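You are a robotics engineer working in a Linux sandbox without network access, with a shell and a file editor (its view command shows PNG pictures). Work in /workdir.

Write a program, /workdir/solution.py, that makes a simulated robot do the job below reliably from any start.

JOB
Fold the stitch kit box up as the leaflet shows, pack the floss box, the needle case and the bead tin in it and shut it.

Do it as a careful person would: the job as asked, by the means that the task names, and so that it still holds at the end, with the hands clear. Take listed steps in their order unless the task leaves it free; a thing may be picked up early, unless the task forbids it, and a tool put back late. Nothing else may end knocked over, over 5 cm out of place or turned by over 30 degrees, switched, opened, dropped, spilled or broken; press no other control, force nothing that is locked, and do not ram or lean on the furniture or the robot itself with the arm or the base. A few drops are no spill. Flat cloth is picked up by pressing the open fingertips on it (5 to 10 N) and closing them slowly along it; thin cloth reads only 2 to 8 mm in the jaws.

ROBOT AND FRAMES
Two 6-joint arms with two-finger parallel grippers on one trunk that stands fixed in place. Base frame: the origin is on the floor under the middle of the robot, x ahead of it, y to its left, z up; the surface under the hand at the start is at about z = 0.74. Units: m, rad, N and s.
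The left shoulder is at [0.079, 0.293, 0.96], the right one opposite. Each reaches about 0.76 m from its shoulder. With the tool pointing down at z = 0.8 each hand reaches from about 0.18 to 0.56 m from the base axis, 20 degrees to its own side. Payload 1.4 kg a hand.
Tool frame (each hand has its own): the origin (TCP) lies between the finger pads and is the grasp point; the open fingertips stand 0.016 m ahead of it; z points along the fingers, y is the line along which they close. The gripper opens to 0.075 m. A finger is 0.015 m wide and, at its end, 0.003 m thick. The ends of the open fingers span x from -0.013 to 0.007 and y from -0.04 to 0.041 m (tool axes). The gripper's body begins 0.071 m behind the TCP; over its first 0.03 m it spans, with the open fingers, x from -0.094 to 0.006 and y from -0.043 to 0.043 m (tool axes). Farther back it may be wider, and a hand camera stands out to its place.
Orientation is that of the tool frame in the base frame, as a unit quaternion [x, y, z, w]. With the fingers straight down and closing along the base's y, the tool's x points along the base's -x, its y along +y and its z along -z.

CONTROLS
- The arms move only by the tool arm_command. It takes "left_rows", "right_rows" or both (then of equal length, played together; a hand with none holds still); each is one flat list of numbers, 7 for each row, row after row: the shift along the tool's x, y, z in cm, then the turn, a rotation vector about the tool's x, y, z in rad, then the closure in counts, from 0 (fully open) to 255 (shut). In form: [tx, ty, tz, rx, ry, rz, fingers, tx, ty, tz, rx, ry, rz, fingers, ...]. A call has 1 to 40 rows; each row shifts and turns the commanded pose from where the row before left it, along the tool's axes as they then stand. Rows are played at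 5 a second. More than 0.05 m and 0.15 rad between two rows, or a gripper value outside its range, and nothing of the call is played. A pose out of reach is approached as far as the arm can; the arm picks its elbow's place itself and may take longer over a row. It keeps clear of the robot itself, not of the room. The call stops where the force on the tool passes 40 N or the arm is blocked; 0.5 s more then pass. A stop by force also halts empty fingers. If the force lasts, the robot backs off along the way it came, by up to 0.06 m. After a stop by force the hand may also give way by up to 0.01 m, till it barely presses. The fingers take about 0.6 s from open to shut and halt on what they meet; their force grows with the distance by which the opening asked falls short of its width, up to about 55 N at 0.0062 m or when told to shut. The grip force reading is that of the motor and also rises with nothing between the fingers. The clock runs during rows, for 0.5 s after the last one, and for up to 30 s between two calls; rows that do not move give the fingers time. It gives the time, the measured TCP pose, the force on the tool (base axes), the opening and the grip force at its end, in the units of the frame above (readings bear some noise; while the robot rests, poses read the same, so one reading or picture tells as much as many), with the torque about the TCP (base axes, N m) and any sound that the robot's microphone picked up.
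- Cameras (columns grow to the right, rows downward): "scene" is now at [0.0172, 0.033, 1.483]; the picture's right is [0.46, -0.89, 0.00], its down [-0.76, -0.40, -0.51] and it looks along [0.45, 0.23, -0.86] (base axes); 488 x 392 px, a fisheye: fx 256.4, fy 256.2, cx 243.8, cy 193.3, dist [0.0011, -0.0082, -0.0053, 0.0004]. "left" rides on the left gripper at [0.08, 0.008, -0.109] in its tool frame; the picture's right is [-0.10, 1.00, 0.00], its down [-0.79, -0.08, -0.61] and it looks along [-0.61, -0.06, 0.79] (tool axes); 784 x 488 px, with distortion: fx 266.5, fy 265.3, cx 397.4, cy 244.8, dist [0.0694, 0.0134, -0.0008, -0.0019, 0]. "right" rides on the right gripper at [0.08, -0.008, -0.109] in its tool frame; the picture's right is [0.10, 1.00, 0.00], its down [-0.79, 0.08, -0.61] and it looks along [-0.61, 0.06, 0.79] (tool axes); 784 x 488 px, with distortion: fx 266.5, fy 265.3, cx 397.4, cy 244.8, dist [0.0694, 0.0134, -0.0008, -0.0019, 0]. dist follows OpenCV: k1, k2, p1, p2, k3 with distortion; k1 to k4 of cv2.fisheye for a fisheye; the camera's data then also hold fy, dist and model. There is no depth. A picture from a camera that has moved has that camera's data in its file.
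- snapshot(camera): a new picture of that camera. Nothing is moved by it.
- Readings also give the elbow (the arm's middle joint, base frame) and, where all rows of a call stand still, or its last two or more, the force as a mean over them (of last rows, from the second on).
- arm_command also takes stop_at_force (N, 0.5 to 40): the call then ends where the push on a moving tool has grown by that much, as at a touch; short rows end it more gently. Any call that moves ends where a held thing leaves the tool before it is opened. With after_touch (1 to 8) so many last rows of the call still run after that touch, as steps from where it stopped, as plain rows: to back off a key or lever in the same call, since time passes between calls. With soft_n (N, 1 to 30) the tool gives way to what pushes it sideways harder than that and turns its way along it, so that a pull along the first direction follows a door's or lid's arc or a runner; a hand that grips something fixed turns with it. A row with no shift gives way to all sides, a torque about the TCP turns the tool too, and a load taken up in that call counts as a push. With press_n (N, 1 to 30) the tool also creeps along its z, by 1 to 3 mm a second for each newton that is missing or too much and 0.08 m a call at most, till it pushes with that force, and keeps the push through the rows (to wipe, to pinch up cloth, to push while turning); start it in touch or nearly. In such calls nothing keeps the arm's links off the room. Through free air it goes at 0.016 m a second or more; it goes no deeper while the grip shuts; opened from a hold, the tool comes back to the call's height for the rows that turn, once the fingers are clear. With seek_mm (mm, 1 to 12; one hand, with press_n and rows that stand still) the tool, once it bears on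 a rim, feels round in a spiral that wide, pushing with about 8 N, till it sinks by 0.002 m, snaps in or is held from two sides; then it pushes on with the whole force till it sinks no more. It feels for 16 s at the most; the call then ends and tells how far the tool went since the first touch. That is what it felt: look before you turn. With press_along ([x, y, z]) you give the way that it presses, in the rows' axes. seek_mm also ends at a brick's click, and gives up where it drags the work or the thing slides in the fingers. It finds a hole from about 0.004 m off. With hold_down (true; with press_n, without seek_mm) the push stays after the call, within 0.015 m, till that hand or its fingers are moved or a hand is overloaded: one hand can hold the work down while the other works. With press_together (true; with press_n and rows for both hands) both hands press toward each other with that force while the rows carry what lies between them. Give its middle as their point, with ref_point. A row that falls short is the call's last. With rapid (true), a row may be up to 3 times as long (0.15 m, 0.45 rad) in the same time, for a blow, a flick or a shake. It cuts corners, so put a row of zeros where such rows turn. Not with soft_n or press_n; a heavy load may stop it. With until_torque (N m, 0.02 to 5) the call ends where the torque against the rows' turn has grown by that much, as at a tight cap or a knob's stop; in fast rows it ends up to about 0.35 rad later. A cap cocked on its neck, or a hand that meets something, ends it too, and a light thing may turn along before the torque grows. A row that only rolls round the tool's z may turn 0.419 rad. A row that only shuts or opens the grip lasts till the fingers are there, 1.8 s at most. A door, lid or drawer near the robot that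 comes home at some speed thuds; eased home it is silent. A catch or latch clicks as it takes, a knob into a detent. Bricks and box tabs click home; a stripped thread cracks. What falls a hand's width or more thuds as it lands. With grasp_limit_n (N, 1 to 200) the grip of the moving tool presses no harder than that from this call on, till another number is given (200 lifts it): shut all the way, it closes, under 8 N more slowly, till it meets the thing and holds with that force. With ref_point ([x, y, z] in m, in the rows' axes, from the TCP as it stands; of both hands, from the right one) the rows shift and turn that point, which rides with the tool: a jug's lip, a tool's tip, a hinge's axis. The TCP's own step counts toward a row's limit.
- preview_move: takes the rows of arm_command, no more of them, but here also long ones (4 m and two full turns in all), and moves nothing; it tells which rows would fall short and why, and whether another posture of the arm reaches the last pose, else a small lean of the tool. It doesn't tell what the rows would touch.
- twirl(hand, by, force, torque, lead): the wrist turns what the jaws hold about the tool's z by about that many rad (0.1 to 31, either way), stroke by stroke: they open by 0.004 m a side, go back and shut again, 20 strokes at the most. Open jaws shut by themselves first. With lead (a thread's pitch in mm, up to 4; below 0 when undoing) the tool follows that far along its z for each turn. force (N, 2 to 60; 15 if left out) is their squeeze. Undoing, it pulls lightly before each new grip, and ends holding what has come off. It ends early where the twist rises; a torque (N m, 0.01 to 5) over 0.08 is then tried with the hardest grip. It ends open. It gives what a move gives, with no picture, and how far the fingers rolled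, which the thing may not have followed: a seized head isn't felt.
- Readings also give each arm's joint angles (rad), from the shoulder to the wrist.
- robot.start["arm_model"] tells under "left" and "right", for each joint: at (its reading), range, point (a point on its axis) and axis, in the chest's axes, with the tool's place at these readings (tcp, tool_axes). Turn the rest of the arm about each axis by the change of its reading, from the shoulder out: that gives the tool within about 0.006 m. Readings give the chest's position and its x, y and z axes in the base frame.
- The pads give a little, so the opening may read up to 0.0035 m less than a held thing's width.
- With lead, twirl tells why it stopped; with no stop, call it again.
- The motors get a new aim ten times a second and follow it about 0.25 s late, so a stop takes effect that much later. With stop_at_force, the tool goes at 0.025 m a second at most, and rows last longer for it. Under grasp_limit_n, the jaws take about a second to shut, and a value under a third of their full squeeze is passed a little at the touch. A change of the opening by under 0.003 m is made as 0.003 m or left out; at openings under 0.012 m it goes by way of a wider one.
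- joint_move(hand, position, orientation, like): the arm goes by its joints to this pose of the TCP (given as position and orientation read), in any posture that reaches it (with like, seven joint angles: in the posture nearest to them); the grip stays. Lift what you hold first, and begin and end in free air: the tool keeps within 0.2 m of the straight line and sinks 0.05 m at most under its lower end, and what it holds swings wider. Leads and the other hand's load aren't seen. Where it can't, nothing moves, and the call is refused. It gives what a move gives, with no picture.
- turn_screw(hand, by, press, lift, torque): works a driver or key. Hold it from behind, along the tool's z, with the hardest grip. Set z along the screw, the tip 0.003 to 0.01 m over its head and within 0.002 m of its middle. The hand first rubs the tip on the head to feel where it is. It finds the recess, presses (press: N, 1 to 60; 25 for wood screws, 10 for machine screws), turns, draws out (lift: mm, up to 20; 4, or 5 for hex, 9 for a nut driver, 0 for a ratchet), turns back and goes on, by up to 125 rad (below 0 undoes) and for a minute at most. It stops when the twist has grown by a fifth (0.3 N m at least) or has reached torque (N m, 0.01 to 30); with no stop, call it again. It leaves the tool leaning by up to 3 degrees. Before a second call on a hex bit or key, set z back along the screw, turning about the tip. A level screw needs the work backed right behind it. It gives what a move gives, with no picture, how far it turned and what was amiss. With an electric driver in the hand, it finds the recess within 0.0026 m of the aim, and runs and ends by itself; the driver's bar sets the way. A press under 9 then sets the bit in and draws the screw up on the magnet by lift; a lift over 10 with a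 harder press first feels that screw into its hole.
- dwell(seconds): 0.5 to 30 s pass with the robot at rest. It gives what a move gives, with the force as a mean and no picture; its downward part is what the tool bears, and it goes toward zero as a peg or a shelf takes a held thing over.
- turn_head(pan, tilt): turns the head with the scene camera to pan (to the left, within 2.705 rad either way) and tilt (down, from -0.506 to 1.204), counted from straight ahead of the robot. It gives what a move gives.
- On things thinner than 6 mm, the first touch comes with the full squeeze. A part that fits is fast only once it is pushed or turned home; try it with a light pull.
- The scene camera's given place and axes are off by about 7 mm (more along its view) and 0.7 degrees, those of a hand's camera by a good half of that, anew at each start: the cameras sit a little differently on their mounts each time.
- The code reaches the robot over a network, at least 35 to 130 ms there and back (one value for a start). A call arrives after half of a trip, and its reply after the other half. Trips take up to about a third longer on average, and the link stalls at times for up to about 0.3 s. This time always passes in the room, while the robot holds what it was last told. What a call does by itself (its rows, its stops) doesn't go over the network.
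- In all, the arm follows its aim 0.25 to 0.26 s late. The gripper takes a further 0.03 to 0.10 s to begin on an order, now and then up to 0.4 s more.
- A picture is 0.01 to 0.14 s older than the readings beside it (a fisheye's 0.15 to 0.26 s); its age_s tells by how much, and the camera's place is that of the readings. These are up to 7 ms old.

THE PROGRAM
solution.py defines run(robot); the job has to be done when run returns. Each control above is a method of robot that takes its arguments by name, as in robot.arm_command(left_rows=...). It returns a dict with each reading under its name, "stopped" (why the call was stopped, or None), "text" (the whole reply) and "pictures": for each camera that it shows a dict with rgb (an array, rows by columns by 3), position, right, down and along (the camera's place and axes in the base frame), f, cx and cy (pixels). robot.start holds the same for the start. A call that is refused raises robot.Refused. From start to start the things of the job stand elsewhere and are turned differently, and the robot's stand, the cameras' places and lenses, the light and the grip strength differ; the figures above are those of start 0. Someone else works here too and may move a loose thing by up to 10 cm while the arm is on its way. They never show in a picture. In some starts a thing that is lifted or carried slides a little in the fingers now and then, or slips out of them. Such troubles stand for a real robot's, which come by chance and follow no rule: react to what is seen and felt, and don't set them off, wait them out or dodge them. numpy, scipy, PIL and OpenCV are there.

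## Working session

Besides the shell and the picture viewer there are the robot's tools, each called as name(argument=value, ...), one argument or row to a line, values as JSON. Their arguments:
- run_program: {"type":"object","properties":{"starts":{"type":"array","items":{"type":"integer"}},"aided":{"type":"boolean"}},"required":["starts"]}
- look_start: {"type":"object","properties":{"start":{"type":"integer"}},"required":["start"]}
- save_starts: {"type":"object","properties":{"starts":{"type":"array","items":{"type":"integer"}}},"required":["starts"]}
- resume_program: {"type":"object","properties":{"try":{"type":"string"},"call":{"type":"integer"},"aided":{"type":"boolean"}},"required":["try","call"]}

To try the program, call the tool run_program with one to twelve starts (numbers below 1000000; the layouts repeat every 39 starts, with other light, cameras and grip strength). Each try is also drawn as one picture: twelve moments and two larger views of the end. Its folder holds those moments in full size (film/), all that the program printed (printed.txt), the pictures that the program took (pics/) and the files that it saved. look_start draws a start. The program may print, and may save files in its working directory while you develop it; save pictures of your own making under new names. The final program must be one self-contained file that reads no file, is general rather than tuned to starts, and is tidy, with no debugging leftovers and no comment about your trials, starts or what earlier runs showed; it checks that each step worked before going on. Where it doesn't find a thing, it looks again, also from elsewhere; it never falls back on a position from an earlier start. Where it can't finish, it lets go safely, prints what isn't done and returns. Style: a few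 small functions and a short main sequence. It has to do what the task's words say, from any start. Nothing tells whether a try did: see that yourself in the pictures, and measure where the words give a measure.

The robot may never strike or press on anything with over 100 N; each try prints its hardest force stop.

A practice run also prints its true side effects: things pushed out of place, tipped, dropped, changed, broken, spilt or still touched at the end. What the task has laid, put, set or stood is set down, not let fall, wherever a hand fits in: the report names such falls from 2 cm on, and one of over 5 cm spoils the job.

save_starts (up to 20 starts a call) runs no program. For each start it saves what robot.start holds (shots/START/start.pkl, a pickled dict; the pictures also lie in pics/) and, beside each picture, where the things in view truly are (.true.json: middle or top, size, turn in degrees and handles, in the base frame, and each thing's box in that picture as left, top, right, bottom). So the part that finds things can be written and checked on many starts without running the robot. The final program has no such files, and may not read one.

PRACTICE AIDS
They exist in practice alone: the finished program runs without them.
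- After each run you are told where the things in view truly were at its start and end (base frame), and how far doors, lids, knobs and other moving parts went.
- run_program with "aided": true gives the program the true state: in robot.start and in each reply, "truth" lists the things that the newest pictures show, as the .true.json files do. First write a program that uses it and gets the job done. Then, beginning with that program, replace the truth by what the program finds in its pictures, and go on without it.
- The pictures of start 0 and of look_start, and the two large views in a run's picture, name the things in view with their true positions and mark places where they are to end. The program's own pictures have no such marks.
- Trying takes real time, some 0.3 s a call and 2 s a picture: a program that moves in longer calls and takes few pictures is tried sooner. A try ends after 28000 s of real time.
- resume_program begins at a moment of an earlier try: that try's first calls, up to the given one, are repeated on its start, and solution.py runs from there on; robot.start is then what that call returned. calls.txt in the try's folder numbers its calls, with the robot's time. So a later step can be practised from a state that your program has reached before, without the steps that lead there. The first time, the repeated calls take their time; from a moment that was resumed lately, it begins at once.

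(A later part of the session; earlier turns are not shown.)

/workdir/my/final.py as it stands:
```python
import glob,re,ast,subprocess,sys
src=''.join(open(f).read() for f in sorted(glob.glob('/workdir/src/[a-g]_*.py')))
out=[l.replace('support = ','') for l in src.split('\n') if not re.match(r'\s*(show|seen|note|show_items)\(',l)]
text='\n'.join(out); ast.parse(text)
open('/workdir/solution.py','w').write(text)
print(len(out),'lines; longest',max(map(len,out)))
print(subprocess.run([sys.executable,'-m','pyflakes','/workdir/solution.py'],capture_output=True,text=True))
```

```bash
cd /workdir; cp -r src my/src_073; python3 my/final.py; sed -n 1,420p solution.py
```

```text
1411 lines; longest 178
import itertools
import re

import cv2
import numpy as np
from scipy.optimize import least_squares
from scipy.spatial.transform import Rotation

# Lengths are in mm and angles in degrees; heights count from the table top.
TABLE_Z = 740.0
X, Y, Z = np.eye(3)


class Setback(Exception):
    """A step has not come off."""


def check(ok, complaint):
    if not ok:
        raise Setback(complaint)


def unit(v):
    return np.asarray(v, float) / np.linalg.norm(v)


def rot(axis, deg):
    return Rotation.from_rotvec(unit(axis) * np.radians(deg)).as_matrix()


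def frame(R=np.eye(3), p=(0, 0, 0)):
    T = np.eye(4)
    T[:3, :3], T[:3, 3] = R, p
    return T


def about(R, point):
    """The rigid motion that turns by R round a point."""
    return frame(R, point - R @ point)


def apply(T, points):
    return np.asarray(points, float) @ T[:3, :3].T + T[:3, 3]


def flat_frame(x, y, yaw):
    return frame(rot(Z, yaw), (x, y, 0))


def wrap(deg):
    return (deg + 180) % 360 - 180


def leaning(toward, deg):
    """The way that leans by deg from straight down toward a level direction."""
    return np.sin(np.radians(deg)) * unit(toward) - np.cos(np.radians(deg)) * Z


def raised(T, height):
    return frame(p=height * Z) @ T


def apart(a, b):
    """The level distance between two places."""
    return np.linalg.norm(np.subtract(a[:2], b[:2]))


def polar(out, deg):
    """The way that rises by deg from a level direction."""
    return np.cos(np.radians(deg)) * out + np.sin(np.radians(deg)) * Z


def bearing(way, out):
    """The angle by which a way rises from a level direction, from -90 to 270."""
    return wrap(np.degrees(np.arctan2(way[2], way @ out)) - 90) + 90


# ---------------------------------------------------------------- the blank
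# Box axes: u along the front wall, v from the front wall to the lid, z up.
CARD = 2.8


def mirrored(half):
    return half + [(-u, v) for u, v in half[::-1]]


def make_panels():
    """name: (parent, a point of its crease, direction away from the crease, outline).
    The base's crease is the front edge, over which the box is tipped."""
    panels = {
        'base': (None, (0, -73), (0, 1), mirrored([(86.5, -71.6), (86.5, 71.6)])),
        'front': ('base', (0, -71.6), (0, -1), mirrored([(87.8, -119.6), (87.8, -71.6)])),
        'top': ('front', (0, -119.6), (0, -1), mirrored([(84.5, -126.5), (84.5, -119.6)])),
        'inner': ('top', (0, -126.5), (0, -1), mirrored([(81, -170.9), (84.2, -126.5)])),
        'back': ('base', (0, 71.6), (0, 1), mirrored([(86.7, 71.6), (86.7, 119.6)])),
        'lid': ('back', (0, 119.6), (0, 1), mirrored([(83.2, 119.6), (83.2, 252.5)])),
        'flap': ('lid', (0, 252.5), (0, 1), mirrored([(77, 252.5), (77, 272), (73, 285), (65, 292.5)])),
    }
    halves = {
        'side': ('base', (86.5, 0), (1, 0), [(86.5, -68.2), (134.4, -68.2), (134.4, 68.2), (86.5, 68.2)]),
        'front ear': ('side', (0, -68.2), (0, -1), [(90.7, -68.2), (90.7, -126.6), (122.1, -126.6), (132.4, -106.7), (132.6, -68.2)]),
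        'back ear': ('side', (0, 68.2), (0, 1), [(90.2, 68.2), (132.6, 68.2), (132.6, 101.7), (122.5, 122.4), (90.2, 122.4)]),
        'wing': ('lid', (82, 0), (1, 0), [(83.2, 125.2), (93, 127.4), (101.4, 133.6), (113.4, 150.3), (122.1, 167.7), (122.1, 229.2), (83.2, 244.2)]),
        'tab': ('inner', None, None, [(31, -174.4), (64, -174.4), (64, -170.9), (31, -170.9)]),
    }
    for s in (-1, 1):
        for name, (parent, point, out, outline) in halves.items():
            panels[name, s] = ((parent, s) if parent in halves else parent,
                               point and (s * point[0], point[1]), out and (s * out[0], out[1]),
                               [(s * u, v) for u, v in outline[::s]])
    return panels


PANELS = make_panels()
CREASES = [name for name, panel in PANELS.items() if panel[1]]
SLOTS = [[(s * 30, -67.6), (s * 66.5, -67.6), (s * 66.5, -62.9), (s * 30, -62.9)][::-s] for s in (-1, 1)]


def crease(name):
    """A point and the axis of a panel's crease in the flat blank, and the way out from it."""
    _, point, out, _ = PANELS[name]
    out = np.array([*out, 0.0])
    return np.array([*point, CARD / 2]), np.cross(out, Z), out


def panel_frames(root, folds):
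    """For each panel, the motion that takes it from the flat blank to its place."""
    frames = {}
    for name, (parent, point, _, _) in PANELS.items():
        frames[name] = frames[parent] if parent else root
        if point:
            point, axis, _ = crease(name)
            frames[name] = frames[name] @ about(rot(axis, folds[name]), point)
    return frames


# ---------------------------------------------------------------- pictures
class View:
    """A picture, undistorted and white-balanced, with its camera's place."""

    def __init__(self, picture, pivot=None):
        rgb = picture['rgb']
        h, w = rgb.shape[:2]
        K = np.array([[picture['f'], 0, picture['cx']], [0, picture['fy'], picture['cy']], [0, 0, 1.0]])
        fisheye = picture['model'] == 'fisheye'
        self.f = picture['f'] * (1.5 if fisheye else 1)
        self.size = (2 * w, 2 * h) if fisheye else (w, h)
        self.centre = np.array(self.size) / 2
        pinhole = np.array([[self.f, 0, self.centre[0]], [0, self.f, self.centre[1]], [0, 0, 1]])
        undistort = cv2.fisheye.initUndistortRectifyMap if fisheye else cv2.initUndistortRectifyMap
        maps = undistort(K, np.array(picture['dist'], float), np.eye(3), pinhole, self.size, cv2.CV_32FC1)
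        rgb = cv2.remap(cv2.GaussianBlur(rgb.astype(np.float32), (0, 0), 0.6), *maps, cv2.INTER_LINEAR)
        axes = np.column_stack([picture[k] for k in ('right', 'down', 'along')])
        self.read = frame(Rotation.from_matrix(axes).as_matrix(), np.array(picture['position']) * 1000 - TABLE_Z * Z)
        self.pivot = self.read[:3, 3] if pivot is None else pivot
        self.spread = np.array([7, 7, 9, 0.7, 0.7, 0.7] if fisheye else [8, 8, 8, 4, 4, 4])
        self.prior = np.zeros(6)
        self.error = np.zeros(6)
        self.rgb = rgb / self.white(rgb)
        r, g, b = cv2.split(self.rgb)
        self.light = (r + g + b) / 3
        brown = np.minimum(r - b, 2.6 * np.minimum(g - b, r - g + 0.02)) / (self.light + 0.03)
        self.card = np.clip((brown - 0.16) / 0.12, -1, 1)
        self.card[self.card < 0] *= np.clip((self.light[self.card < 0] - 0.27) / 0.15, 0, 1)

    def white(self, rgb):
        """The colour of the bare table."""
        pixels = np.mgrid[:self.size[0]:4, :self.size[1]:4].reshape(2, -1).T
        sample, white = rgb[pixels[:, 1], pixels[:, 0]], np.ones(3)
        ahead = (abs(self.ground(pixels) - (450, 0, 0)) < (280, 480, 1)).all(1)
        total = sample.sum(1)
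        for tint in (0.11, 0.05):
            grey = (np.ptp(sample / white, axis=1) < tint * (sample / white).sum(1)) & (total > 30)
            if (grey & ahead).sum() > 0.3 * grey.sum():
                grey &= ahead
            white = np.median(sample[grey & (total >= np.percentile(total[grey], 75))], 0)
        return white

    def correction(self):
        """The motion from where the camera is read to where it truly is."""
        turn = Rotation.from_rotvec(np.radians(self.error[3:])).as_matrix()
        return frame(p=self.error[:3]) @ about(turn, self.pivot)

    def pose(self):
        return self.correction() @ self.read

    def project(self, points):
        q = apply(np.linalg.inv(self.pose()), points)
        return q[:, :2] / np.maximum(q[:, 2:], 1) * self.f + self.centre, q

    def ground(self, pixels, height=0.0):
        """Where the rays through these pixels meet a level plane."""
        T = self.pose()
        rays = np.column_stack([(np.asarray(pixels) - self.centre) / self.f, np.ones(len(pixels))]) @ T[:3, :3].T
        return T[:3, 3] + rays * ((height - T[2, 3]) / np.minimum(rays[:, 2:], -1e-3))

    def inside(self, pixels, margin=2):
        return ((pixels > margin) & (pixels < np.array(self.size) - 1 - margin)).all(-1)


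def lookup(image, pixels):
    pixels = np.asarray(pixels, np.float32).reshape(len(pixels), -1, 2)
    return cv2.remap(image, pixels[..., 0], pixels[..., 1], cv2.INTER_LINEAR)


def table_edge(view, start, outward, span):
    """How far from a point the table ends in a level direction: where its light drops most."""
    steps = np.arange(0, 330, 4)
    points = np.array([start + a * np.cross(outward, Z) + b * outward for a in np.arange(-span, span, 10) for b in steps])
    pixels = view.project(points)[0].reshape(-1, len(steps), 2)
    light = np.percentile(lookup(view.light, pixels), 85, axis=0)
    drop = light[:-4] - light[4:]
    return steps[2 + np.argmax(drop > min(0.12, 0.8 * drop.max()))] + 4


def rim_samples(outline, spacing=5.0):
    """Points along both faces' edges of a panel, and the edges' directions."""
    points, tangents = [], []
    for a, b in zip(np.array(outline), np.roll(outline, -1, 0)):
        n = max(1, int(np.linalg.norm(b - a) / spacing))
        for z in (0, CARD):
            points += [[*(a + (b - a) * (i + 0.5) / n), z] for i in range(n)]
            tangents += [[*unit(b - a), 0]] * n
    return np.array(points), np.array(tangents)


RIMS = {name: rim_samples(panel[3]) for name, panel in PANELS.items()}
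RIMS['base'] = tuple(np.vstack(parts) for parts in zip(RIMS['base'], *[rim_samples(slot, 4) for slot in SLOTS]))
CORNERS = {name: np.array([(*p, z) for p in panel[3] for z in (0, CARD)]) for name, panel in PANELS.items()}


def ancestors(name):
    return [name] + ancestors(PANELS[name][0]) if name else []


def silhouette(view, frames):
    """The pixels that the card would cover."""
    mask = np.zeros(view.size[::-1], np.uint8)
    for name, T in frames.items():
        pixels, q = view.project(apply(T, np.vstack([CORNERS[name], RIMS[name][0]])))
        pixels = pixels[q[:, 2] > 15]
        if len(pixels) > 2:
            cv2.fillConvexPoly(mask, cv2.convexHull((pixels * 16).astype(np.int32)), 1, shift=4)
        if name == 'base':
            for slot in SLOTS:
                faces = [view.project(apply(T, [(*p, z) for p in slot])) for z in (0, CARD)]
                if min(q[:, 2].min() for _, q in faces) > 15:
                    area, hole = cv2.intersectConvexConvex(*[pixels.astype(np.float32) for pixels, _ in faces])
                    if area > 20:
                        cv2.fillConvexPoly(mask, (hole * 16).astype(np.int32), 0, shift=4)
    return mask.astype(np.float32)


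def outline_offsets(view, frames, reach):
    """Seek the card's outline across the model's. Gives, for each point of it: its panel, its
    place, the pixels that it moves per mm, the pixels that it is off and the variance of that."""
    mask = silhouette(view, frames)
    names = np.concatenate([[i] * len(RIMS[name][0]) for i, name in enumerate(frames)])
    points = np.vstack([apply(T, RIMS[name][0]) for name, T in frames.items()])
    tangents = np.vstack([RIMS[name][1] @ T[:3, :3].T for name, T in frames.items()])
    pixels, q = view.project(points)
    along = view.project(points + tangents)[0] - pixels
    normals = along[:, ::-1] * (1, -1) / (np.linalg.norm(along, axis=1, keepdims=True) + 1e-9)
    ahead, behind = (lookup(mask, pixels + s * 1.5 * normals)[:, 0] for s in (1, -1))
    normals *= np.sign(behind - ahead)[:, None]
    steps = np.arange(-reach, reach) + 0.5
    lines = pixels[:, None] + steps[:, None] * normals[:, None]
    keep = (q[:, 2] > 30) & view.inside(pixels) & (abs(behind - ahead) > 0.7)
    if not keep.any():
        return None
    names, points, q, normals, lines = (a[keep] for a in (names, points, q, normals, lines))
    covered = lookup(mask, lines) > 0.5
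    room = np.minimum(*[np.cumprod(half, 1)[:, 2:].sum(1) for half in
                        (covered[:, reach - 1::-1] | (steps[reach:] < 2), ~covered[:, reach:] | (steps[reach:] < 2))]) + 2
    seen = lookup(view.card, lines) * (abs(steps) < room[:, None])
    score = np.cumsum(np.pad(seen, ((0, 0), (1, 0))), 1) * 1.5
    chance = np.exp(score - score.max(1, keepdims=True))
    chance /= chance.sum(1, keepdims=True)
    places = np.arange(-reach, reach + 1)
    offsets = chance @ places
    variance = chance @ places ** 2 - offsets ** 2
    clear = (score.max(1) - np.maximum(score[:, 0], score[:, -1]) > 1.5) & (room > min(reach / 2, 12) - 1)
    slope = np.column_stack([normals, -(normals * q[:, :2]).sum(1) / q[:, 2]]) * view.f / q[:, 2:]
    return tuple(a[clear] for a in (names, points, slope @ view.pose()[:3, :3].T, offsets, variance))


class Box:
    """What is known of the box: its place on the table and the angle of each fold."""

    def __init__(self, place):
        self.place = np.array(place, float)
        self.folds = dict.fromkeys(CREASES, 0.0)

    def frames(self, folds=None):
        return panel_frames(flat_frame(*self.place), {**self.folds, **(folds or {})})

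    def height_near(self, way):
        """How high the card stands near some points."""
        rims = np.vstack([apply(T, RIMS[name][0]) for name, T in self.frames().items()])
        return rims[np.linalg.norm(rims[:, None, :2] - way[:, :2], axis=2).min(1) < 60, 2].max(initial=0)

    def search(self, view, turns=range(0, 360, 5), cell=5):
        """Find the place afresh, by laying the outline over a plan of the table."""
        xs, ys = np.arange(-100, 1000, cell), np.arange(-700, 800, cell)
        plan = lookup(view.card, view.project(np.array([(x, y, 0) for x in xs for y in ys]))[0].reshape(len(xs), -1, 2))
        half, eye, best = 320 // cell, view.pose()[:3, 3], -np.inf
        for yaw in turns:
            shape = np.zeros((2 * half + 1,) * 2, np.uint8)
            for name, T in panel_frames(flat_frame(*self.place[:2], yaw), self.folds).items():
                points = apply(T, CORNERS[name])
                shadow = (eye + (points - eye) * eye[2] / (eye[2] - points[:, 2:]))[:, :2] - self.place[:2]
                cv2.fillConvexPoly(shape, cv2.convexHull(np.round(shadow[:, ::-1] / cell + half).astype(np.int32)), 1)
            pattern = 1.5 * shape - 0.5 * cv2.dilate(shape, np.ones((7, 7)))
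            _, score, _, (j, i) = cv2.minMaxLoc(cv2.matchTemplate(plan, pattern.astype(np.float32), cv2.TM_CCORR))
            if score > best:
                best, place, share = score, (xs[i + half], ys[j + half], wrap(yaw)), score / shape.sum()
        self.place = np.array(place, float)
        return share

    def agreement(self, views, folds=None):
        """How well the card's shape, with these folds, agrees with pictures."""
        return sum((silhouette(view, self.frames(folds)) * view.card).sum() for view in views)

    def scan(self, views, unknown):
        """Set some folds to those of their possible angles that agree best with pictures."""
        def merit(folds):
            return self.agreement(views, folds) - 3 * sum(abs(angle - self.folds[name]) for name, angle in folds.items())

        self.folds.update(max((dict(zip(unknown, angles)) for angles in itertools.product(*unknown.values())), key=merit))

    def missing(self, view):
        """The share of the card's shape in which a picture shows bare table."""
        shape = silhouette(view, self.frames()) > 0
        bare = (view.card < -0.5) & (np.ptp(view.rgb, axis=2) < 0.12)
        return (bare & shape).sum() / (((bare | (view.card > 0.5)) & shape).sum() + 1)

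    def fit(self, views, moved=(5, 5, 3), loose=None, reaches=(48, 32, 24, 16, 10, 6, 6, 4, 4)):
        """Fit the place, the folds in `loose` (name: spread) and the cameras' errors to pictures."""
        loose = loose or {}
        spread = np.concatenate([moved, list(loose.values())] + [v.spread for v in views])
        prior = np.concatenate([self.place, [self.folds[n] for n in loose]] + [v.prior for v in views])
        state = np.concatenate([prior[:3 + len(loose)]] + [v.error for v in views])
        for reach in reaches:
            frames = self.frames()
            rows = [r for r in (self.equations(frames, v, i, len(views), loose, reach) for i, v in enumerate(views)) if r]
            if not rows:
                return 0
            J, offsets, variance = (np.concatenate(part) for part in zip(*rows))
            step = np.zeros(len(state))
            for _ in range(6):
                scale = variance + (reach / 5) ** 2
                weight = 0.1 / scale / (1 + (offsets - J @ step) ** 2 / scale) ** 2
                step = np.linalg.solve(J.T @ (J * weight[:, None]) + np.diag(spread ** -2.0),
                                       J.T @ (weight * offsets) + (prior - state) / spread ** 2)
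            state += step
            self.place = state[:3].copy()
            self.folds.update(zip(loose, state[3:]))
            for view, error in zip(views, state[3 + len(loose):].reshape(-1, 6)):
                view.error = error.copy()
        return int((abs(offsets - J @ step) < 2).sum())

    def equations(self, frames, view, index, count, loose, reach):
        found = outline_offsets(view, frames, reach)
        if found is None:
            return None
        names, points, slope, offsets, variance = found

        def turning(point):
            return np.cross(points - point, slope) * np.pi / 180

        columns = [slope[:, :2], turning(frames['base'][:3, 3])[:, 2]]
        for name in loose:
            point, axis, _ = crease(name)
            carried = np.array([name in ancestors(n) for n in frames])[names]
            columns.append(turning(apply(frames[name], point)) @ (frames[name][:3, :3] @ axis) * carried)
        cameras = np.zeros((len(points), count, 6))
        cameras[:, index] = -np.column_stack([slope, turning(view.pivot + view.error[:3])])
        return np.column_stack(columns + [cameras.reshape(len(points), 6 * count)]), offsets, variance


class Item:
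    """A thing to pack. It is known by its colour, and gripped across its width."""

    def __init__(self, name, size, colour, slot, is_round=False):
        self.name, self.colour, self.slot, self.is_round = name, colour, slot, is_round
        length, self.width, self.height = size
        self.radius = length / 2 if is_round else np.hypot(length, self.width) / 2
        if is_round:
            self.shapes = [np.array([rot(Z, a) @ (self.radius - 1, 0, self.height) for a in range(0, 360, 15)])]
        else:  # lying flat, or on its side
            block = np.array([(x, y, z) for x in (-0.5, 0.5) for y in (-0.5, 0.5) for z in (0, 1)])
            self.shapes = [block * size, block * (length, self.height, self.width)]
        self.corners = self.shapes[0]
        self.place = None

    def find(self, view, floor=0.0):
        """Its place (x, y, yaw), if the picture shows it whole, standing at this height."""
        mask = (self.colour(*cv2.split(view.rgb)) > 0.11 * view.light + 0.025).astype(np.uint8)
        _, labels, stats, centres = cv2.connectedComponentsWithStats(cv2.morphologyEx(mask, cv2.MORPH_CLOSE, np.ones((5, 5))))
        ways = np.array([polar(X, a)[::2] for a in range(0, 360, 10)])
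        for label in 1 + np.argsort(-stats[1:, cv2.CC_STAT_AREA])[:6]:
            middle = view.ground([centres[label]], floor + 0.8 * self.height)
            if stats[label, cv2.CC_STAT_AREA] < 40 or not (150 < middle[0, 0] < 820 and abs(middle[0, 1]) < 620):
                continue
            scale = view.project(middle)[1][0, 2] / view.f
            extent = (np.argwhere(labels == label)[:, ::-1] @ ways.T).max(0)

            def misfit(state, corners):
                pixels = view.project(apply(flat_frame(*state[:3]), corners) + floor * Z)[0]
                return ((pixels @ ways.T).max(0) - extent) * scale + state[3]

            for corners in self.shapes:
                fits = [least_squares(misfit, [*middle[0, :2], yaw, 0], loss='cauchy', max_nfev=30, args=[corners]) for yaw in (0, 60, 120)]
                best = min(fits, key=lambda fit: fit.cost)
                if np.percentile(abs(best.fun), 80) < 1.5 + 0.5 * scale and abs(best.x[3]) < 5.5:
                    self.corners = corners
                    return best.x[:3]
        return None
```

```bash
cd /workdir; sed -n 420,880p solution.py
```

```text
def make_items():
    """The things to pack, each with its place (u, v) in the box."""
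    return [Item('floss box', (75, 42, 20), lambda r, g, b: np.minimum(r - g, 2 * (b - g)), (28, 24)),
            Item('needle case', (60, 32, 17), lambda r, g, b: b - np.maximum(r, g), (20, -26)),
            Item('bead tin', (44, 44, 18), lambda r, g, b: g - np.maximum(r, b), (-46, -5), is_round=True)]


# ---------------------------------------------------------------- the arms
TIP = frame(p=(0, 0, 16))
JOINTS = [0, 1, 3, 4, 5, 6]
STIFFNESS = np.array([72, 72, 72, 9, 9, 9]) * 1000.0  # of the joints, in N mm / rad
MOST_LAG = 112  # the arm counts as blocked when it trails its command by much more


def rotvec(R):
    return Rotation.from_matrix(R).as_rotvec()


def turned(vector):
    return Rotation.from_rotvec(vector).as_matrix()


def pose(tip, along=-Z, closing=Y):
    """A fingertip pose from the way the fingers point and the line on which they close."""
    z = unit(along)
    y = unit(closing - z * (z @ closing))
    return frame(np.column_stack([np.cross(y, z), y, z]), tip)


def displaced(T, error):
    return frame(turned(np.radians(error[3:])) @ T[:3, :3], T[:3, 3] + error[:3])


def blend(A, B, share):
    return frame(turned(share * rotvec(B[:3, :3] @ A[:3, :3].T)) @ A[:3, :3], A[:3, 3] + share * (B[:3, 3] - A[:3, 3]))


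def between(start, goal, speed, turn):
    """Even steps from one state to another; a state gives each hand's (command, gap)."""
    legs = [(hand, *start[hand], *goal[hand]) for hand in goal]
    count = max(max(np.linalg.norm(B[:3, 3] - A[:3, 3]) / speed, np.degrees(np.linalg.norm(rotvec(A[:3, :3].T @ B[:3, :3]))) / turn)
                for _, A, _, B, _ in legs)
    return [{hand: (blend(A, B, share), a + share * (b - a)) for hand, A, a, B, b in legs}
            for share in np.linspace(0, 1, max(1, int(np.ceil(count))) + 1)[1:]]


class Hand:
    """One arm. Its poses are those of the point between the fingertips."""

    def __init__(self, name, start):
        self.name = name
        self.side = 1 if name == 'left' else -1
        model = start['arm_model'][name]
        chest = np.array(start['chest position']) * 1000 - TABLE_Z * Z
        self.rest = np.array(model['at'])[JOINTS]
        self.limits = np.array(model['range'])[JOINTS]
        self.pivots = np.array(model['point'])[JOINTS] * 1000 + chest
        self.axes = np.array([unit(model['axis'][j]) for j in JOINTS])
        self.home = frame(Rotation.from_matrix(np.transpose(model['tool_axes'])).as_matrix(), np.array(model['tcp']) * 1000 + chest) @ TIP
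        self.offsets = np.zeros(6)  # a shift, and the angles by which the wrist's joints are misread
        self.learnt = []  # the offsets found at each look
        self.mount = np.zeros(3)
        self.note(start)
        self.aim = self.read
        self.adrift = False  # whether the command is known only roughly
        self.gap = 75.0

    def note(self, reply):
        n = self.name
        self.read = frame(Rotation.from_quat(reply[n + '_orientation']).as_matrix(), np.array(reply[n + '_position']) * 1000 - TABLE_Z * Z) @ TIP
        self.joints = np.array(reply[n + '_joint angles'])[JOINTS]
        self.force = np.array(reply[n + '_ft_force'])
        self.width = reply[n + '_grip_width'] * 1000

    def rows(self, steps):
        """The rows that take the command through these (pose, gap) steps."""
        rows = []
        for T, self.gap in steps:
            step = TIP @ np.linalg.inv(self.aim) @ T @ np.linalg.inv(TIP)
            rows += [*step[:3, 3] / 10, *rotvec(step[:3, :3]), np.clip(255 * (1 - self.gap / 75), 0, 255)]
            self.aim = T
        return [float(value) for value in rows]

    def effect(self, joints):
        """How each of the offsets shifts and turns the fingertips."""
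        J = self.forward(joints)[1][:, 3:]
        return np.hstack([np.eye(6)[:, :3], np.vstack([np.radians(J[:3]), J[3:]])])

    def learn(self, error):
        """Take in by how much a picture shows the fingertips shifted and turned from their reading."""
        self.offsets = np.linalg.solve(self.effect(self.joints), error)
        self.learnt.append(self.offsets)

    def usual_error(self):
        """Fall back on the error that all looks so far lead one to expect in this posture."""
        effect = self.effect(self.joints)
        error = np.median([effect @ offsets for offsets in self.learnt or [self.offsets]], 0)
        self.offsets = np.linalg.solve(effect, error)
        return error

    def true(self):
        return displaced(self.read, self.effect(self.joints) @ self.offsets)

    def tip(self):
        return self.true()[:3, 3]

    def away(self, point):
        """The level way from the shoulder to a point."""
        return np.array([*np.subtract(point[:2], self.pivots[0, :2]), 0])

    def forward(self, joints):
        """The pose at these joint angles, and its Jacobian."""
        T, pivots, axes = np.eye(4), [], []
        for pivot, axis, angle in zip(self.pivots, self.axes, joints - self.rest):
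            pivots.append(apply(T, pivot))
            axes.append(T[:3, :3] @ axis)
            T = T @ about(turned(axis * angle), pivot)
        T = T @ self.home
        return T, np.vstack([np.cross(axes, T[:3, 3] - pivots).T, np.transpose(axes)])

    def solve(self, target):
        """Joint angles for a pose, and the mm by which they miss it. Its place counts most."""
        joints, weight = np.array([0.5 * -self.side, 0.9, 1.1, 0.6, 1.57, 0]), np.array([1, 1, 1, 40, 40, 40])
        low, high = self.limits.T + [[0.07, 0.07, 0.42, 0.07, 0.07, 0.07], [-0.07] * 6]
        for _ in range(60):
            T, J = self.forward(joints)
            miss = weight * np.r_[target[:3, 3] - T[:3, 3], rotvec(target[:3, :3] @ T[:3, :3].T)]
            J = J * weight[:, None]
            J[:, np.where(miss @ J < 0, joints <= low, joints >= high)] = 0
            step = np.linalg.solve(J.T @ J + (100 * np.linalg.norm(miss) + 1) * np.eye(6), miss @ J)
            if abs(step).max() < 2e-4:
                break
            joints = np.clip(joints + step / max(1, abs(step).max() / 0.4), low, high)
        return joints, np.linalg.norm(miss)

    def nearest(self, target):
        """The pose itself or, where a joint would come to its end, that place with the hand leaning."""
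        joints, miss = self.solve(target)
        return target if miss < 0.1 else self.forward(joints)[0]

    def reaches(self, target):
        """Whether a pose is within the joints' ranges, with the camera clear of the trunk."""
        joints, miss = self.solve(target)
        return miss < 1 and abs(joints[:, None] - self.limits).min() > 0.13 and apply(target, (105, 0, -125))[0] > 172

    def aim_for(self, target, push=None):
        """The command that brings the fingertips to a true pose while they push with a force."""
        target = displaced(target, -self.effect(self.solve(target)[0]) @ self.offsets)
        if push is None:
            return target
        joints = self.solve(target)[0]
        T, J = self.forward(joints)
        bend = J[:3].T @ push / STIFFNESS
        return target @ np.linalg.inv(T) @ self.forward(joints + bend / max(1, np.linalg.norm(J[:3] @ bend) / MOST_LAG))[0]


class Rig:
    """The robot with its two hands and its cameras."""

    def __init__(self, robot):
        self.robot = robot
        self.left, self.right = self.hands = [Hand(name, robot.start) for name in ('left', 'right')]
        self.head_error = None
        self.clicks = 0
        self.swaying = False  # the soft arms swing on for a while after a move, unseen by their readings

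    def note(self, reply):
        for hand in self.hands:
            hand.note(reply)
        self.clicks += ''.join(re.findall(r'heard:.*', reply['text'])).count('click')
        return reply

    def dwell(self, seconds):
        self.note(self.robot.dwell(seconds=seconds))
        self.swaying = False

    def play(self, paths, speed=30, turn=7, wait=0, laden=False, **options):
        """Move hands together through lists of (command, gap of the fingers), by at most
        `speed` mm and `turn` degrees a row, and then keep still for `wait` rows."""
        state = {hand: (hand.aim, hand.gap) for hand in self.hands}
        plan = [state]
        for i in range(max(map(len, paths.values()))):
            goal = {**state, **{hand: path[min(i, len(path) - 1)] for hand, path in paths.items()}}
            for row in between(state, goal, speed, turn):
                plan += between(plan[-1], {**row, **{hand: (hand.nearest(row[hand][0]), row[hand][1]) for hand in paths}}, 46, 8.3)
            state = goal
        state, plan = plan[0], plan[1:] + plan[-1:] * wait
        moving, breaks, self.swaying = list(paths), 0, True
        while plan:
            rows = {hand.name + '_rows': hand.rows([row[hand] for row in plan[:40]]) for hand in moving}
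            reply = self.note(self.robot.arm_command(**rows, **options))
            short = dict(re.findall(r'(left|right) hand out of reach.*?short by ([\d.]+) m', reply['text']))
            if not reply['stopped'] and not short:
                state, plan = plan[:40][-1], plan[40:]
                continue
            row = re.search(r'row (\d+)', reply['text'])
            last = int(row[1]) - 1 if row else len(plan[:40]) - 1
            for hand in self.hands:
                hand.aim, hand.gap = plan[last][hand]
                if reply['stopped']:
                    hand.aim, hand.adrift = hand.read, False
                elif hand.name in short:
                    back = ([state] + plan)[last][hand][0][:3, 3] - hand.aim[:3, 3]
                    hand.aim = frame(p=back * 1000 * float(short[hand.name]) / (np.linalg.norm(back) + 0.1)) @ hand.aim
                    hand.adrift = True
            # Card that springs from between the fingers stops a call too, which does no harm.
            check(not reply['stopped'] or 'left the tool' in reply['stopped'] and not laden, reply['stopped'])
            check(breaks < 7, 'a hand cannot get there')
            state, rest = {hand: (hand.aim, hand.gap) for hand in self.hands}, plan[last + bool(short):]
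            plan = rest and between(state, rest[0], 15, turn) + rest[1:]
            moving, breaks = self.hands, breaks + 1

    def realign(self, hand):
        """In free air, make the command exact again after a move has fallen short."""
        T = hand.aim @ np.linalg.inv(TIP)
        self.note(self.robot.joint_move(hand=hand.name, position=((T[:3, 3] + TABLE_Z * Z) / 1000).tolist(),
                                        orientation=Rotation.from_matrix(T[:3, :3]).as_quat().tolist(), like=np.insert(hand.joints, 2, 0).tolist()))
        hand.adrift = False

    def view(self, hand=None):
        """A new picture from a hand's camera, or from the head's."""
        name = hand.name if hand else 'scene'
        if hand and self.swaying:
            self.dwell(1.6)
        view = View(self.robot.snapshot(camera=name)['pictures'][name], hand and hand.read[:3, 3])
        if hand:
            view.read[:3, 3] += hand.read[:3, :3] @ hand.mount
            view.prior = view.error = hand.usual_error()
            if len(hand.learnt) > 1:
                view.spread = np.array([5, 5, 5, 1.5, 1.5, 1.5])
        elif self.head_error is not None:
            view.prior = view.error = self.head_error
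            view.spread = view.spread / 20
        return view

    def find_mount(self, hand):
        """Learn how a camera sits on its hand from where it sees the open fingertips."""
        view = self.view(hand)
        view.error = np.zeros(6)
        corners = np.array([(7, -39.3, -1), (7, 39.3, -1)])
        finger = (view.light < 0.36) & (np.ptp(view.rgb, axis=2) < 0.06)
        rays = []
        for x, y in view.project(apply(hand.read, corners))[0].astype(int):
            labels = cv2.connectedComponents(finger[y - 30:y + 30, x - 30:x + 30].astype(np.uint8))[1]
            if not labels[-1].any():
                return False
            rows, columns = np.nonzero(labels == np.bincount(labels[-1][labels[-1] > 0]).argmax())
            pixel = np.array([columns[rows < rows.min() + 3].mean() + x - 30, rows.min() + y - 30.5])
            rays.append(hand.read[:3, :3].T @ view.read[:3, :3] @ [*(pixel - view.centre) / view.f, 1])
        depths, miss = np.linalg.lstsq(np.column_stack([-rays[0], rays[1]]), corners[1] - corners[0], rcond=None)[:2]
        shift = corners.mean(0) - depths @ rays / 2 - apply(np.linalg.inv(hand.read), view.read[:3, 3])
        if miss[0] > 9 or np.linalg.norm(shift) > 20:
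            return False
        hand.mount = hand.mount + shift
        return True


# ---------------------------------------------------------------- looking and moving about
# Places (x, y, yaw) of the box at which both hands reach it.
CROSSWISE = 390, 60, 0
PACKING = 400, -20, 8


class Bench:
    """The table with the box and the items on it, as the robot sees and moves them."""

    def __init__(self, robot):
        self.rig = Rig(robot)
        self.left, self.right = self.rig.hands
        self.box = Box((400, 100, 0))
        self.items = make_items()
        self.near_edge = self.right_edge = None
        self.grip = None  # the right hand's pose in box axes, while it holds the front wall
        self.in_work = {}  # the folds that a setback may leave at any of some angles

    def go(self, paths, **options):
        """Move hands through lists of (true pose, gap[, force pushed with])."""
        self.rig.play({hand: [(hand.aim_for(step[0], *step[2:]), step[1]) for step in path] for hand, path in paths.items()}, **options)

    def at(self, u, v, z=0.0):
        return apply(flat_frame(*self.box.place), (u, v, z))

    def hinge(self, name):
        """The middle of a crease that lies on the table, and the way out from it."""
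        point, _, out = crease(name)
        T = flat_frame(*self.box.place)
        return apply(T, point), T[:3, :3] @ out

    def travel(self, goals, gap):
        """Take hands to poses, over whatever of the box stands near their way."""
        paths = {}
        for hand, T in goals.items():
            height = self.box.height_near(np.linspace(hand.tip(), T[:3, 3], 12)) + 25
            paths[hand] = [(raised(P, max(0, height - P[2, 3])), opening) for P, opening in ((hand.true(), hand.gap), (T, gap))] + [(T, gap)]
        self.go(paths, speed=42, turn=8)
        for hand in goals:
            if hand.adrift:
                self.rig.realign(hand)

    def park(self, *hands):
        spots = {hand: np.array([[330, 260 * hand.side, 0]]) for hand in hands}
        self.travel({hand: pose(spot[0] + max(150, self.box.height_near(spot) + 40) * Z, leaning(-Y * hand.side, 10)) for hand, spot in spots.items()}, 75)

    def stand_aside(self, *hands):
        """Take hands out of the head camera's view of the table."""
        self.travel({hand: pose((200, 470 * hand.side, 200), -Z, rot(Z, 30 * hand.side) @ Y) for hand in hands}, 75)

    def withdraw(self):
        """Set the box level, let go of it and take both hands clear."""
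        for hand in self.rig.hands:
            if hand is self.right and self.grip is not None:
                self.shift(self.box.place)
            T, gap = hand.true(), min(75, hand.width + 25) if hand.width > 1 else 0
            back = T @ frame(p=-60 * Z)
            self.go({hand: [(T, gap)] * 3 + [(back, gap), (raised(back, max(0, 150 - back[2, 3])), gap)]}, speed=20)
        self.grip = None
        self.park(*self.rig.hands)

    def look(self, *cameras, moved=(8, 8, 4), loose=None, unknown=None):
        """Fit the box to new pictures from hands, or from the head (None). `loose` gives the
        spread of folds that may be a little off, `unknown` the angles that others may have."""
        views = [self.rig.view(hand) for hand in cameras]
        before, loose = self.box.place, dict(loose or {})
        if unknown:
            self.box.scan(views, unknown)
            self.box.fit(views, moved, loose)
            self.box.scan(views, unknown)
            loose.update(dict.fromkeys(unknown, 6))
        self.box.fit(views, moved, loose)
        check(all(self.box.missing(view) < 0.25 for hand, view in zip(cameras, views) if hand), 'the box is not seen where it was')
        for hand, view in zip(cameras, views):
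            if hand:
                hand.learn(view.error)
        check(apart(before, self.box.place) < 30, 'the box has moved')
        return views

    def find_box(self):
        """Seek the box all over the table: at first turned any way, later about as it was."""
        view, spread = self.rig.view(), 180 if self.rig.head_error is None else 40
        for _ in range(2 if self.in_work else 1):
            self.box.scan([view], self.in_work)
            share = self.box.search(view, self.box.place[2] + np.arange(-spread, spread, 5))
        self.box.fit([view], reaches=(16, 10, 6, 4, 4))
        check(share > 0.35, 'the box is not seen')
        return view

    def recover(self):
        """After a setback let go of everything, and see how the box stands now."""
        self.withdraw()
        self.find_box()
        if self.in_work:
            self.look(None, *self.rig.hands, unknown=self.in_work)

    def survey(self):
        """Find the table's edges and the blank, and learn how the cameras sit."""
        self.stand_aside(*self.rig.hands)
        self.rig.note(self.rig.robot.turn_head(pan=0.0, tilt=1.1))
        view = self.find_box()
        self.near_edge = 450 - table_edge(view, np.array([450, 0, 0]), -X, 380)
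        self.right_edge = -330 - table_edge(view, np.array([480, -330, 0]), -Y, 130)
        self.park(*self.rig.hands)
        for hand in self.rig.hands:
            for _ in range(4):
                if self.rig.find_mount(hand):
                    break
                self.go({hand: [(frame(p=(35, -15 * hand.side, 0)) @ hand.true(), 75)]})
        self.rig.head_error = self.look(None, *self.rig.hands, moved=(15, 15, 4))[0].error

    # ---- moving the box
    def touch_pose(self, hand, point):
        """Fingertips on a point, leaning away from the other hand, and outward as far as the reach asks."""
        lean = np.clip((np.linalg.norm(hand.away(point)) - 400) / 4.5, 0, 50)
        roll = np.interp(point[0], (250, 310), (-35 * hand.side, 0))
        return pose(point, leaning(hand.away(point), lean) - 0.35 * hand.side * Y, rot(Z, -roll) @ Y)

    def drag(self, goal, spots):
        """Slide the blank to a place with fingertips pressed on it. spots: hand -> (u, v)"""
        start = self.box.place
        way = np.array([*(goal[:2] - start[:2]), wrap(goal[2] - start[2])])
        places = [start + share * way for share in np.linspace(0, 1, 2 + int(abs(way[2]) / 15))]
        tracks = {hand: [self.touch_pose(hand, apply(flat_frame(*place), (*spot, CARD))) for place in places] for hand, spot in spots.items()}
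        self.go({hand: [(raised(track[0], 60), 0)] for hand, track in tracks.items()}, speed=40)
        self.look(next(iter(spots)))
        self.go({hand: [(track[0], 0), (track[0], 0, -5 * Z)] + [(B, 0, -5 * Z + 3.5 * (B - A)[:3, 3] / (apart(A[:, 3], B[:, 3]) + 1)) for A, B in zip(track, track[1:])]
                 for hand, track in tracks.items()}, speed=15)
        self.go({hand: [(track[-1], 0), (raised(track[-1], 60), 0)] for hand, track in tracks.items()})
        self.box.place = places[-1]
        self.find_box()

    def turn_blank(self, goal):
        """Turn the flat blank by two opposite ears, in strokes that keep the hands side by side."""
        for _ in range(8):
            place, left = self.box.place, wrap(goal[2] - self.box.place[2])
            if abs(left) < 8 and apart(goal, place) < 20:
                return
            middle = np.array([goal[0], goal[1] + 110 * (left < -40)])  # keeps the lid's sweep off the items
            if abs(place[1] - middle[1]) > 150 or place[1] > 220 or place[0] < 362 or place[1] < middle[1] - 50 and left < -40:
                hand = self.left if place[1] > -50 else self.right
                self.park(self.right if hand is self.left else self.left)
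                self.drag(np.array([*middle, place[2]]), {hand: (0, 45)})
                continue
            strokes = []
            for spot in ((110, 95), (-110, 95), (110, -95), (-110, -95)):
                skew = wrap(np.degrees(np.arctan2(spot[1], spot[0])) + place[2] - 90)
                if abs(skew) < 60:
                    turn = np.clip(skew + left, -55, 55) - skew
                    strokes.append((abs(left - turn) + 0.1 * abs(skew + turn / 2), turn, spot))
            _, turn, spot = min(strokes)
            self.drag(np.array([*middle, place[2] + turn]), {self.left: spot, self.right: -np.array(spot)})
        raise Setback('the blank does not slide')

    def take(self, hand, grip):
        """Grip an upright wall. grip: the hand's pose in box axes."""
        self.travel({hand: raised(flat_frame(*self.box.place) @ grip, 55)}, 45)
        self.look(hand)
        T = flat_frame(*self.box.place) @ grip
        self.go({hand: [(T, 45), (T, 0)]}, speed=20, wait=3, grasp_limit_n=30)
        check(0.8 < hand.width < 16, 'the wall is not in the fingers')

    def release(self, hand):
        T = hand.true()
        self.go({hand: [(T, 40)] * 2 + [(raised(T, 60), 40)]}, speed=20)

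    def slide(self, hand, grip, goal, tilt=0):
        """Slide the gripped box to a place, and tip it onto its front edge."""
        start, path = np.r_[self.box.place, self.box.folds['base']], []
        way = np.array([*(goal[:2] - start[:2]), wrap(goal[2] - start[2]), tilt - start[3]])
        for share in np.linspace(0, 1, 2 + int(abs(way[2:]).max() / 12))[1:]:
            self.box.place, self.box.folds['base'] = (start + share * way)[:3], (start + share * way)[3]
            path.append((self.box.frames()['base'] @ grip, 0))
        self.go({hand: path + [(*path[-1], -4 * Z)]}, speed=20, turn=5)

    def bring(self, goal):
        """See that the box, with its front not yet folded, stands at a place."""
        goal = np.array(goal, float)
        sides = [s for s in (1, -1) if self.box.folds['side', s] > 60]
        if not sides:
            self.turn_blank(goal)
        elif apart(goal, self.box.place) > 25 or abs(wrap(goal[2] - self.box.place[2])) > 10:
            hand, other = self.rig.hands[::sides[0]]
            s = min(sides, key=lambda s: np.linalg.norm(hand.away(self.at(90 * s, 0))))
            grip = pose((90 * s, 0, 20), leaning(-Y, 15), X)
            self.park(other)
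            self.take(hand, grip)
            self.slide(hand, grip, goal)
            self.release(hand)
            self.look(None, hand, moved=(15, 15, 10), loose={('side', s): 5 for s in sides})

    def shift(self, goal, tilt=0):
        """Hold the box by its folded front wall with the right hand, and slide it to a place."""
        if self.grip is None:
            self.take(self.right, pose((-20, -68, 18)))
            self.grip = pose((-20, -68, 18))
        self.slide(self.right, self.grip, np.array(goal, float), tilt)

    def set_free(self):
        if self.grip is not None:
            self.release(self.right)
            self.grip = None
```

```bash
cd /workdir; sed -n 880,1130p solution.py
```

```text
    def hold(self, hand, u, v, lean=33):
        """Press the card down at a point; gives the hand's pose."""
        def finger():
            return pose(self.at(u, v, CARD), leaning(-Y * hand.side, lean) + self.touch_pose(hand, self.at(u, v))[0, 2] * X)

        self.travel({hand: raised(finger(), 65)}, 0)
        self.look(hand)
        self.go({hand: [(finger(), 0), (finger(), 0, -18 * Z)]}, speed=14)
        return finger()

    def let_go(self, hand, held):
        self.go({hand: [(held, 0), (raised(held, 70), 0)]})


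# ---------------------------------------------------------------- the items
class Packer(Bench):
    """Moves the items out of the way, and later into the box, with the right hand."""

    picked_at = None  # the right hand's pose where it took up the item that it holds

    def withdraw(self):
        """Put back the item that is held, and take both hands clear."""
        if self.picked_at is not None and self.right.width > 12:
            self.go({self.right: [(raised(T, 65 - T[2, 3]), 0) for T in (self.right.true(), self.picked_at)]}, speed=20)
            self.set_down(self.picked_at)
        self.picked_at = None
        super().withdraw()

    def floor(self, place):
        """The height on which a thing stands there."""
        u, v, _ = self.in_box((*place[:2], 0))
        return CARD * (abs(u) < 86 and abs(v) < 72)

    def find_items(self, *items):
        """Find items from the head, or else with the right hand's camera from here and there."""
        self.stand_aside(*self.rig.hands)
        view, lost = self.rig.view(), list(items)
        for spot in (self.box.place[:2], (400, -250), (520, -130), (330, -400), None):
            for item in lost[:]:
                place = item.find(view)
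                if place is not None:
                    item.place = place
                    lost.remove(item)
            if not lost:
                return
            check(spot is not None, f'the {lost[0].name} is not seen')
            self.go({self.right: [(pose((*spot, 170), leaning(self.right.away(spot), 20)), 75)]}, speed=45)
            view = self.rig.view(self.right)

    def hover(self, item, T, gap):
        """Go over an item, and make sure from there that it is still in its place."""
        over = raised(T, 60) @ frame(p=-60 * T[2, 0] * X)  # in line with the camera's view
        self.go({self.right: [(raised(over, 75), gap), (over, gap)]}, speed=45, turn=8)
        view = self.rig.view(self.right)
        place = item.find(view, self.floor(item.place))
        check(place is not None and apart(place, item.place) < 25, f'the {item.name} is not where it was')
        # The more the hand leans, the less its camera can be trusted.
        return frame(p=0.5 * T[2, 2] ** 4 * (place - item.place) * (1, 1, 0)) @ T

    def in_store(self, place, margin=0):
        """Whether a place is on the table, clear of the folding and in easy reach."""
        return (place[0] > max(295, self.near_edge + 25) + margin and self.right_edge + 20 + margin < place[1] < -248 - margin
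                and np.linalg.norm(self.right.away(place)) < 490 - margin)

    def store_spot(self, item, nearest):
        """The best spot for an item, clear of the others, no nearer than an x."""
        def cost(spot):
            crowding = sum(max(0, 115 - apart(spot, other.place)) for other in self.items if other is not item)
            return 3 * crowding + 0.15 * apart(item.place, spot) + 0.5 * max(spot[1], -370) - 0.3 * abs(spot[0] - 425) + 5 * max(0, nearest - spot[0])

        return min([(x, y) for x in range(300, 560, 10) for y in range(-480, -240, 10) if self.in_store((x, y), 25)], key=cost)

    def grasp_pose(self, item):
        """The hand's pose for gripping an item across its width, or None if it is out of reach."""
        point = np.array([*item.place[:2], self.floor(item.place) + 5])
        natural = np.cross(Z, unit(self.right.away(point)))

        def merit(closing):
            fingers = [point + s * (item.width / 2 + 16) * closing for s in (-1, 1)]
            room = min(apart(finger, other.place) - other.radius for finger in fingers for other in self.items if other is not item)
            return min(room, 15) + 30 * closing @ natural

        turns = [rot(Z, turn) @ natural for turn in range(-80, 81, 20)] if item.is_round else [rot(Z, item.place[2] + turn) @ Y for turn in (0, 180)]
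        closing = max(turns, key=merit)
        for lean in (0, 12, -20, 24, 34, 41):
            T = pose(point, rot(closing, -lean) @ -Z, closing)
            if self.right.reaches(T) and self.right.reaches(raised(T, 55)):
                return T
        return None

    def draw_near(self, item):
        """Rake an item that can't be gripped where it lies toward the shoulder, with the shut fingers."""
        distance, out = np.linalg.norm(self.right.away(item.place)), unit(self.right.away(item.place))
        depth = (item.corners @ rot(Z, item.place[2]).T @ out).max()
        for beyond in np.arange(depth + 20, 0, -5):
            T = pose((*item.place[:2], 4) + beyond * out, leaning(out, np.clip((distance + beyond - 430) / 5.5, 20, 58)), out)
            if self.right.reaches(T):
                break
        start = self.hover(item, T, 0)
        end = frame(p=-np.clip(distance - 480, 60, 130) * out) @ start
        self.go({self.right: [(start, 0), (start, 0, -3 * Z), (end, 0, -3 * Z - 2 * out)]}, speed=10)
        end = frame(end[:3, :3], self.right.tip() + 10 * out)
        self.go({self.right: [(end, 0), (raised(end, 110), 0)]}, speed=15)

    def pick_up(self, item):
        """Grip and lift an item; gives the hand's pose at the grip."""
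        for _ in range(5):
            T = self.grasp_pose(item)
            if T is not None:
                break
            self.draw_near(item)
            self.find_items(item)
        check(T is not None, f'the {item.name} is out of reach')
        gap = item.width + 28
        T = self.hover(item, T, gap)
        self.go({self.right: [(raised(T, 25), gap), (T, gap, -3.5 * Z), (T, gap, -3.5 * Z), (T, gap), (T, 0)]}, speed=12, wait=4, grasp_limit_n=20)
        check(12 < self.right.width < item.width + 8, f'the {item.name} is not in the fingers')
        self.picked_at = T
        self.go({self.right: [(raised(T, 30), 0)]}, speed=12, laden=True)
        return T

    def set_down(self, T):
        check(self.right.width > 12, 'the item has slipped out')
        self.go({self.right: [(raised(T, 30), 0), (T, 0), (T, 0, -3 * Z)]}, speed=10, wait=1, laden=True)
        gap, self.picked_at = self.right.width + 12, None
        self.go({self.right: [(T, gap)] * 4 + [(raised(T, 85), gap)]}, speed=15)

    def clear_place(self):
        """Put the items that are in the way, or hard to reach, aside on the right."""
        for _ in range(6):
            self.find_items(*self.items)
            waiting = [item for item in self.items if not self.in_store(item.place)]
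            if not waiting:
                return
            item = min(waiting, key=lambda item: apart(item.place, (400, -380)))
            lean = np.degrees(np.arcsin(self.pick_up(item)[2, 0]))
            spot = self.store_spot(item, 320 - 3 * lean)
            closing = np.cross(Z, unit(self.right.away(spot)))
            T = pose((*spot, 5), rot(closing, lean) @ -Z, closing)
            self.go({self.right: [(raised(T, 30), 0)]}, speed=25, laden=True)
            self.set_down(T)
        raise Setback('the items are still in the way')

    def in_box(self, points):
        return apply(np.linalg.inv(flat_frame(*self.box.place)), points)

    def is_packed(self, item):
        """Whether an item lies near its place in the box, clear of where the lid's wings and flap go."""
        corners = self.in_box(apply(flat_frame(*item.place), item.corners))
        return abs(corners[:, 0]).max() < 79 and abs(corners[:, 1] - 6).max() < 60 and apart(corners.mean(0), item.slot) < 16

    def pack(self, item):
        """Set an item down at its place in the box."""
        if self.grip is not None or apart(self.box.place, PACKING) > 25:
            self.shift(PACKING)
            self.set_free()
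        self.find_items(item)
        lean = np.degrees(np.arcsin(self.pick_up(item)[2, 0]))

        def over(u, v, height):
            return flat_frame(*self.box.place) @ pose((u, v, height + 5), rot(Y, lean) @ -Z)

        u, v = item.slot
        way = [over(u, v, 60)] if self.floor(item.place) else [over(u, -140, 60), over(u, v, 60)]
        self.go({self.right: [(T, 0) for T in way]}, speed=20, laden=True)
        view = self.look(self.right)[0]
        held = item.find(view, self.right.tip()[2] - 5)
        if held is not None:
            u += 0.7 * np.clip((self.right.tip() - held) @ rot(Z, self.box.place[2]) @ X, -25, 25)
        self.go({self.right: [(over(u, v, 56), 0)]}, laden=True)
        lag = (u, v) - self.in_box(self.right.tip())[:2]
        self.set_down(over(*(u, v) + 0.6 * lag, CARD))
        view = self.look(self.right)[0]
        place = item.find(view, CARD)
        check(place is not None, f'the {item.name} is not seen in the box')
        item.place = place
        check(self.is_packed(item), f'the {item.name} lies askew')


# ---------------------------------------------------------------- folding
# How a finger pad carries an edge up, in steps of its bearing from the crease and its push inward and up:
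# the first steps, those to try in turn after them, and the bearing that is enough.
LIFT_WALL = [(5, 10.2, 1.6), (13, 11.2, 4), (25, 11.8, 2)], [(46, 11.5, up) for up in (-2, 0, 2, 4)], 44
LIFT_STRIP = [(5, 10.2, 1.6), (13, 10.6, 1.65)], [(25, inward, -0.6) for inward in (10.8, 12, 13.2, 14.4)], 35.5


class Job(Packer):
    """The folds, in the leaflet's order. Creases spring back, so each is bent well past square."""

    def lift_edge(self, hand, holder, held, name, length, lift, overhang=0):
        """Raise a flat panel: push a finger pad against its edge and carry that up by friction."""
        gap, (first, tries, enough) = 60, lift

        def finger(point):
            T = pose(point, leaning(-out, 4), out * np.sign(out[1]))
            return frame(p=-T[:3, 1] * np.sign(out[1]) * gap / 2) @ T

        def carrying(a, inward, up):
            return finger(hinge + length * polar(out, a)), gap, up * Z - inward * out

        hinge, out = self.hinge(name)
        self.travel({hand: finger(hinge + (length + overhang + 14) * out + 30 * Z)}, gap)
        if not overhang:
            self.look(hand)
        hinge, out = self.hinge(name)
        edge = hinge + length * out - CARD / 2 * Z
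        self.go({hand: [(finger(edge + (overhang + 11) * out + 8 * Z), gap), (finger(edge + (overhang + 10) * out), gap, -5 * Z),
                        (finger(edge + 10 * out), gap, -5 * Z), carrying(-2, 10, -5)],
                 holder: [(held, 0, -18 * Z)] * 3 + [(held, 0, -18 * Z + 6 * out)]}, speed=9)
        self.go({hand: [carrying(*step) for step in first]}, speed=3)
        for step in tries:
            self.go({hand: [carrying(*step)]}, speed=3)
            angle = bearing(hand.tip() + gap / 2 * out - hinge, out)
            if angle > enough:
                break
        clear = edge + (overhang + 20) * out + (overhang + 62) * Z
        self.go({hand: [(finger(hinge + (length + 12) * polar(out, angle)), gap), (finger(clear), gap), (finger(clear + 25 * out), 0)],
                 holder: [(held, 0, -18 * Z)]}, speed=15)

    def fold_over(self, hand, name, angle, overhang=0):
        """Go under a raised wall with the shut fingers and push it over, harder while they lag."""
        hinge, out = self.hinge(name)

        def finger(point):
            return pose(point, leaning(-out, 42), out * np.sign(out[1]))

        self.go({hand: [(finger(hinge + (70 + overhang) * out + 25 * Z), 0)]})
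        self.go({hand: [(finger(hinge + (65 + overhang) * out + 2 * Z), 0), (finger(hinge + 37 * out + 5 * Z), 0, -2 * out)]}, speed=6)
        reached, force = 0, 2
        for _ in range(18):
            aim = min(reached + 28, angle + 10)
            self.go({hand: [(finger(hinge + 34 * polar(out, aim)), 0, force * polar(out, (reached + aim) / 2 + 90))]}, speed=6)
            reached = bearing(hand.tip() - hinge, out)
            force = np.clip(force + (aim - reached) / 7, 0, 22)
            if reached > angle:
                break
        self.rig.dwell(angle / 25)
        self.go({hand: [(finger(hinge + 35 * polar(out, 0.67 * angle)), 0), (finger(hinge + (45 + overhang) * out + 0.47 * angle * Z), 0)]}, speed=20)

    def fold_side(self, s):
        name, (hand, holder) = ('side', s), self.rig.hands[::s]
        self.bring((np.clip(self.near_edge + 120, 378, 450), 0, 90))
        self.in_work = {name: range(0, 110, 6)}
        self.travel({hand: pose(self.at(s * 160, 0, 80), leaning(-Y * hand.side, 12))}, 0)
        held = self.hold(holder, -s * 22, 0)
        if self.box.folds[name] < 12:
            self.lift_edge(hand, holder, held, name, 47.9, LIFT_WALL)
        else:
            self.look(hand, loose={name: 5})
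        self.fold_over(hand, name, 150)
```

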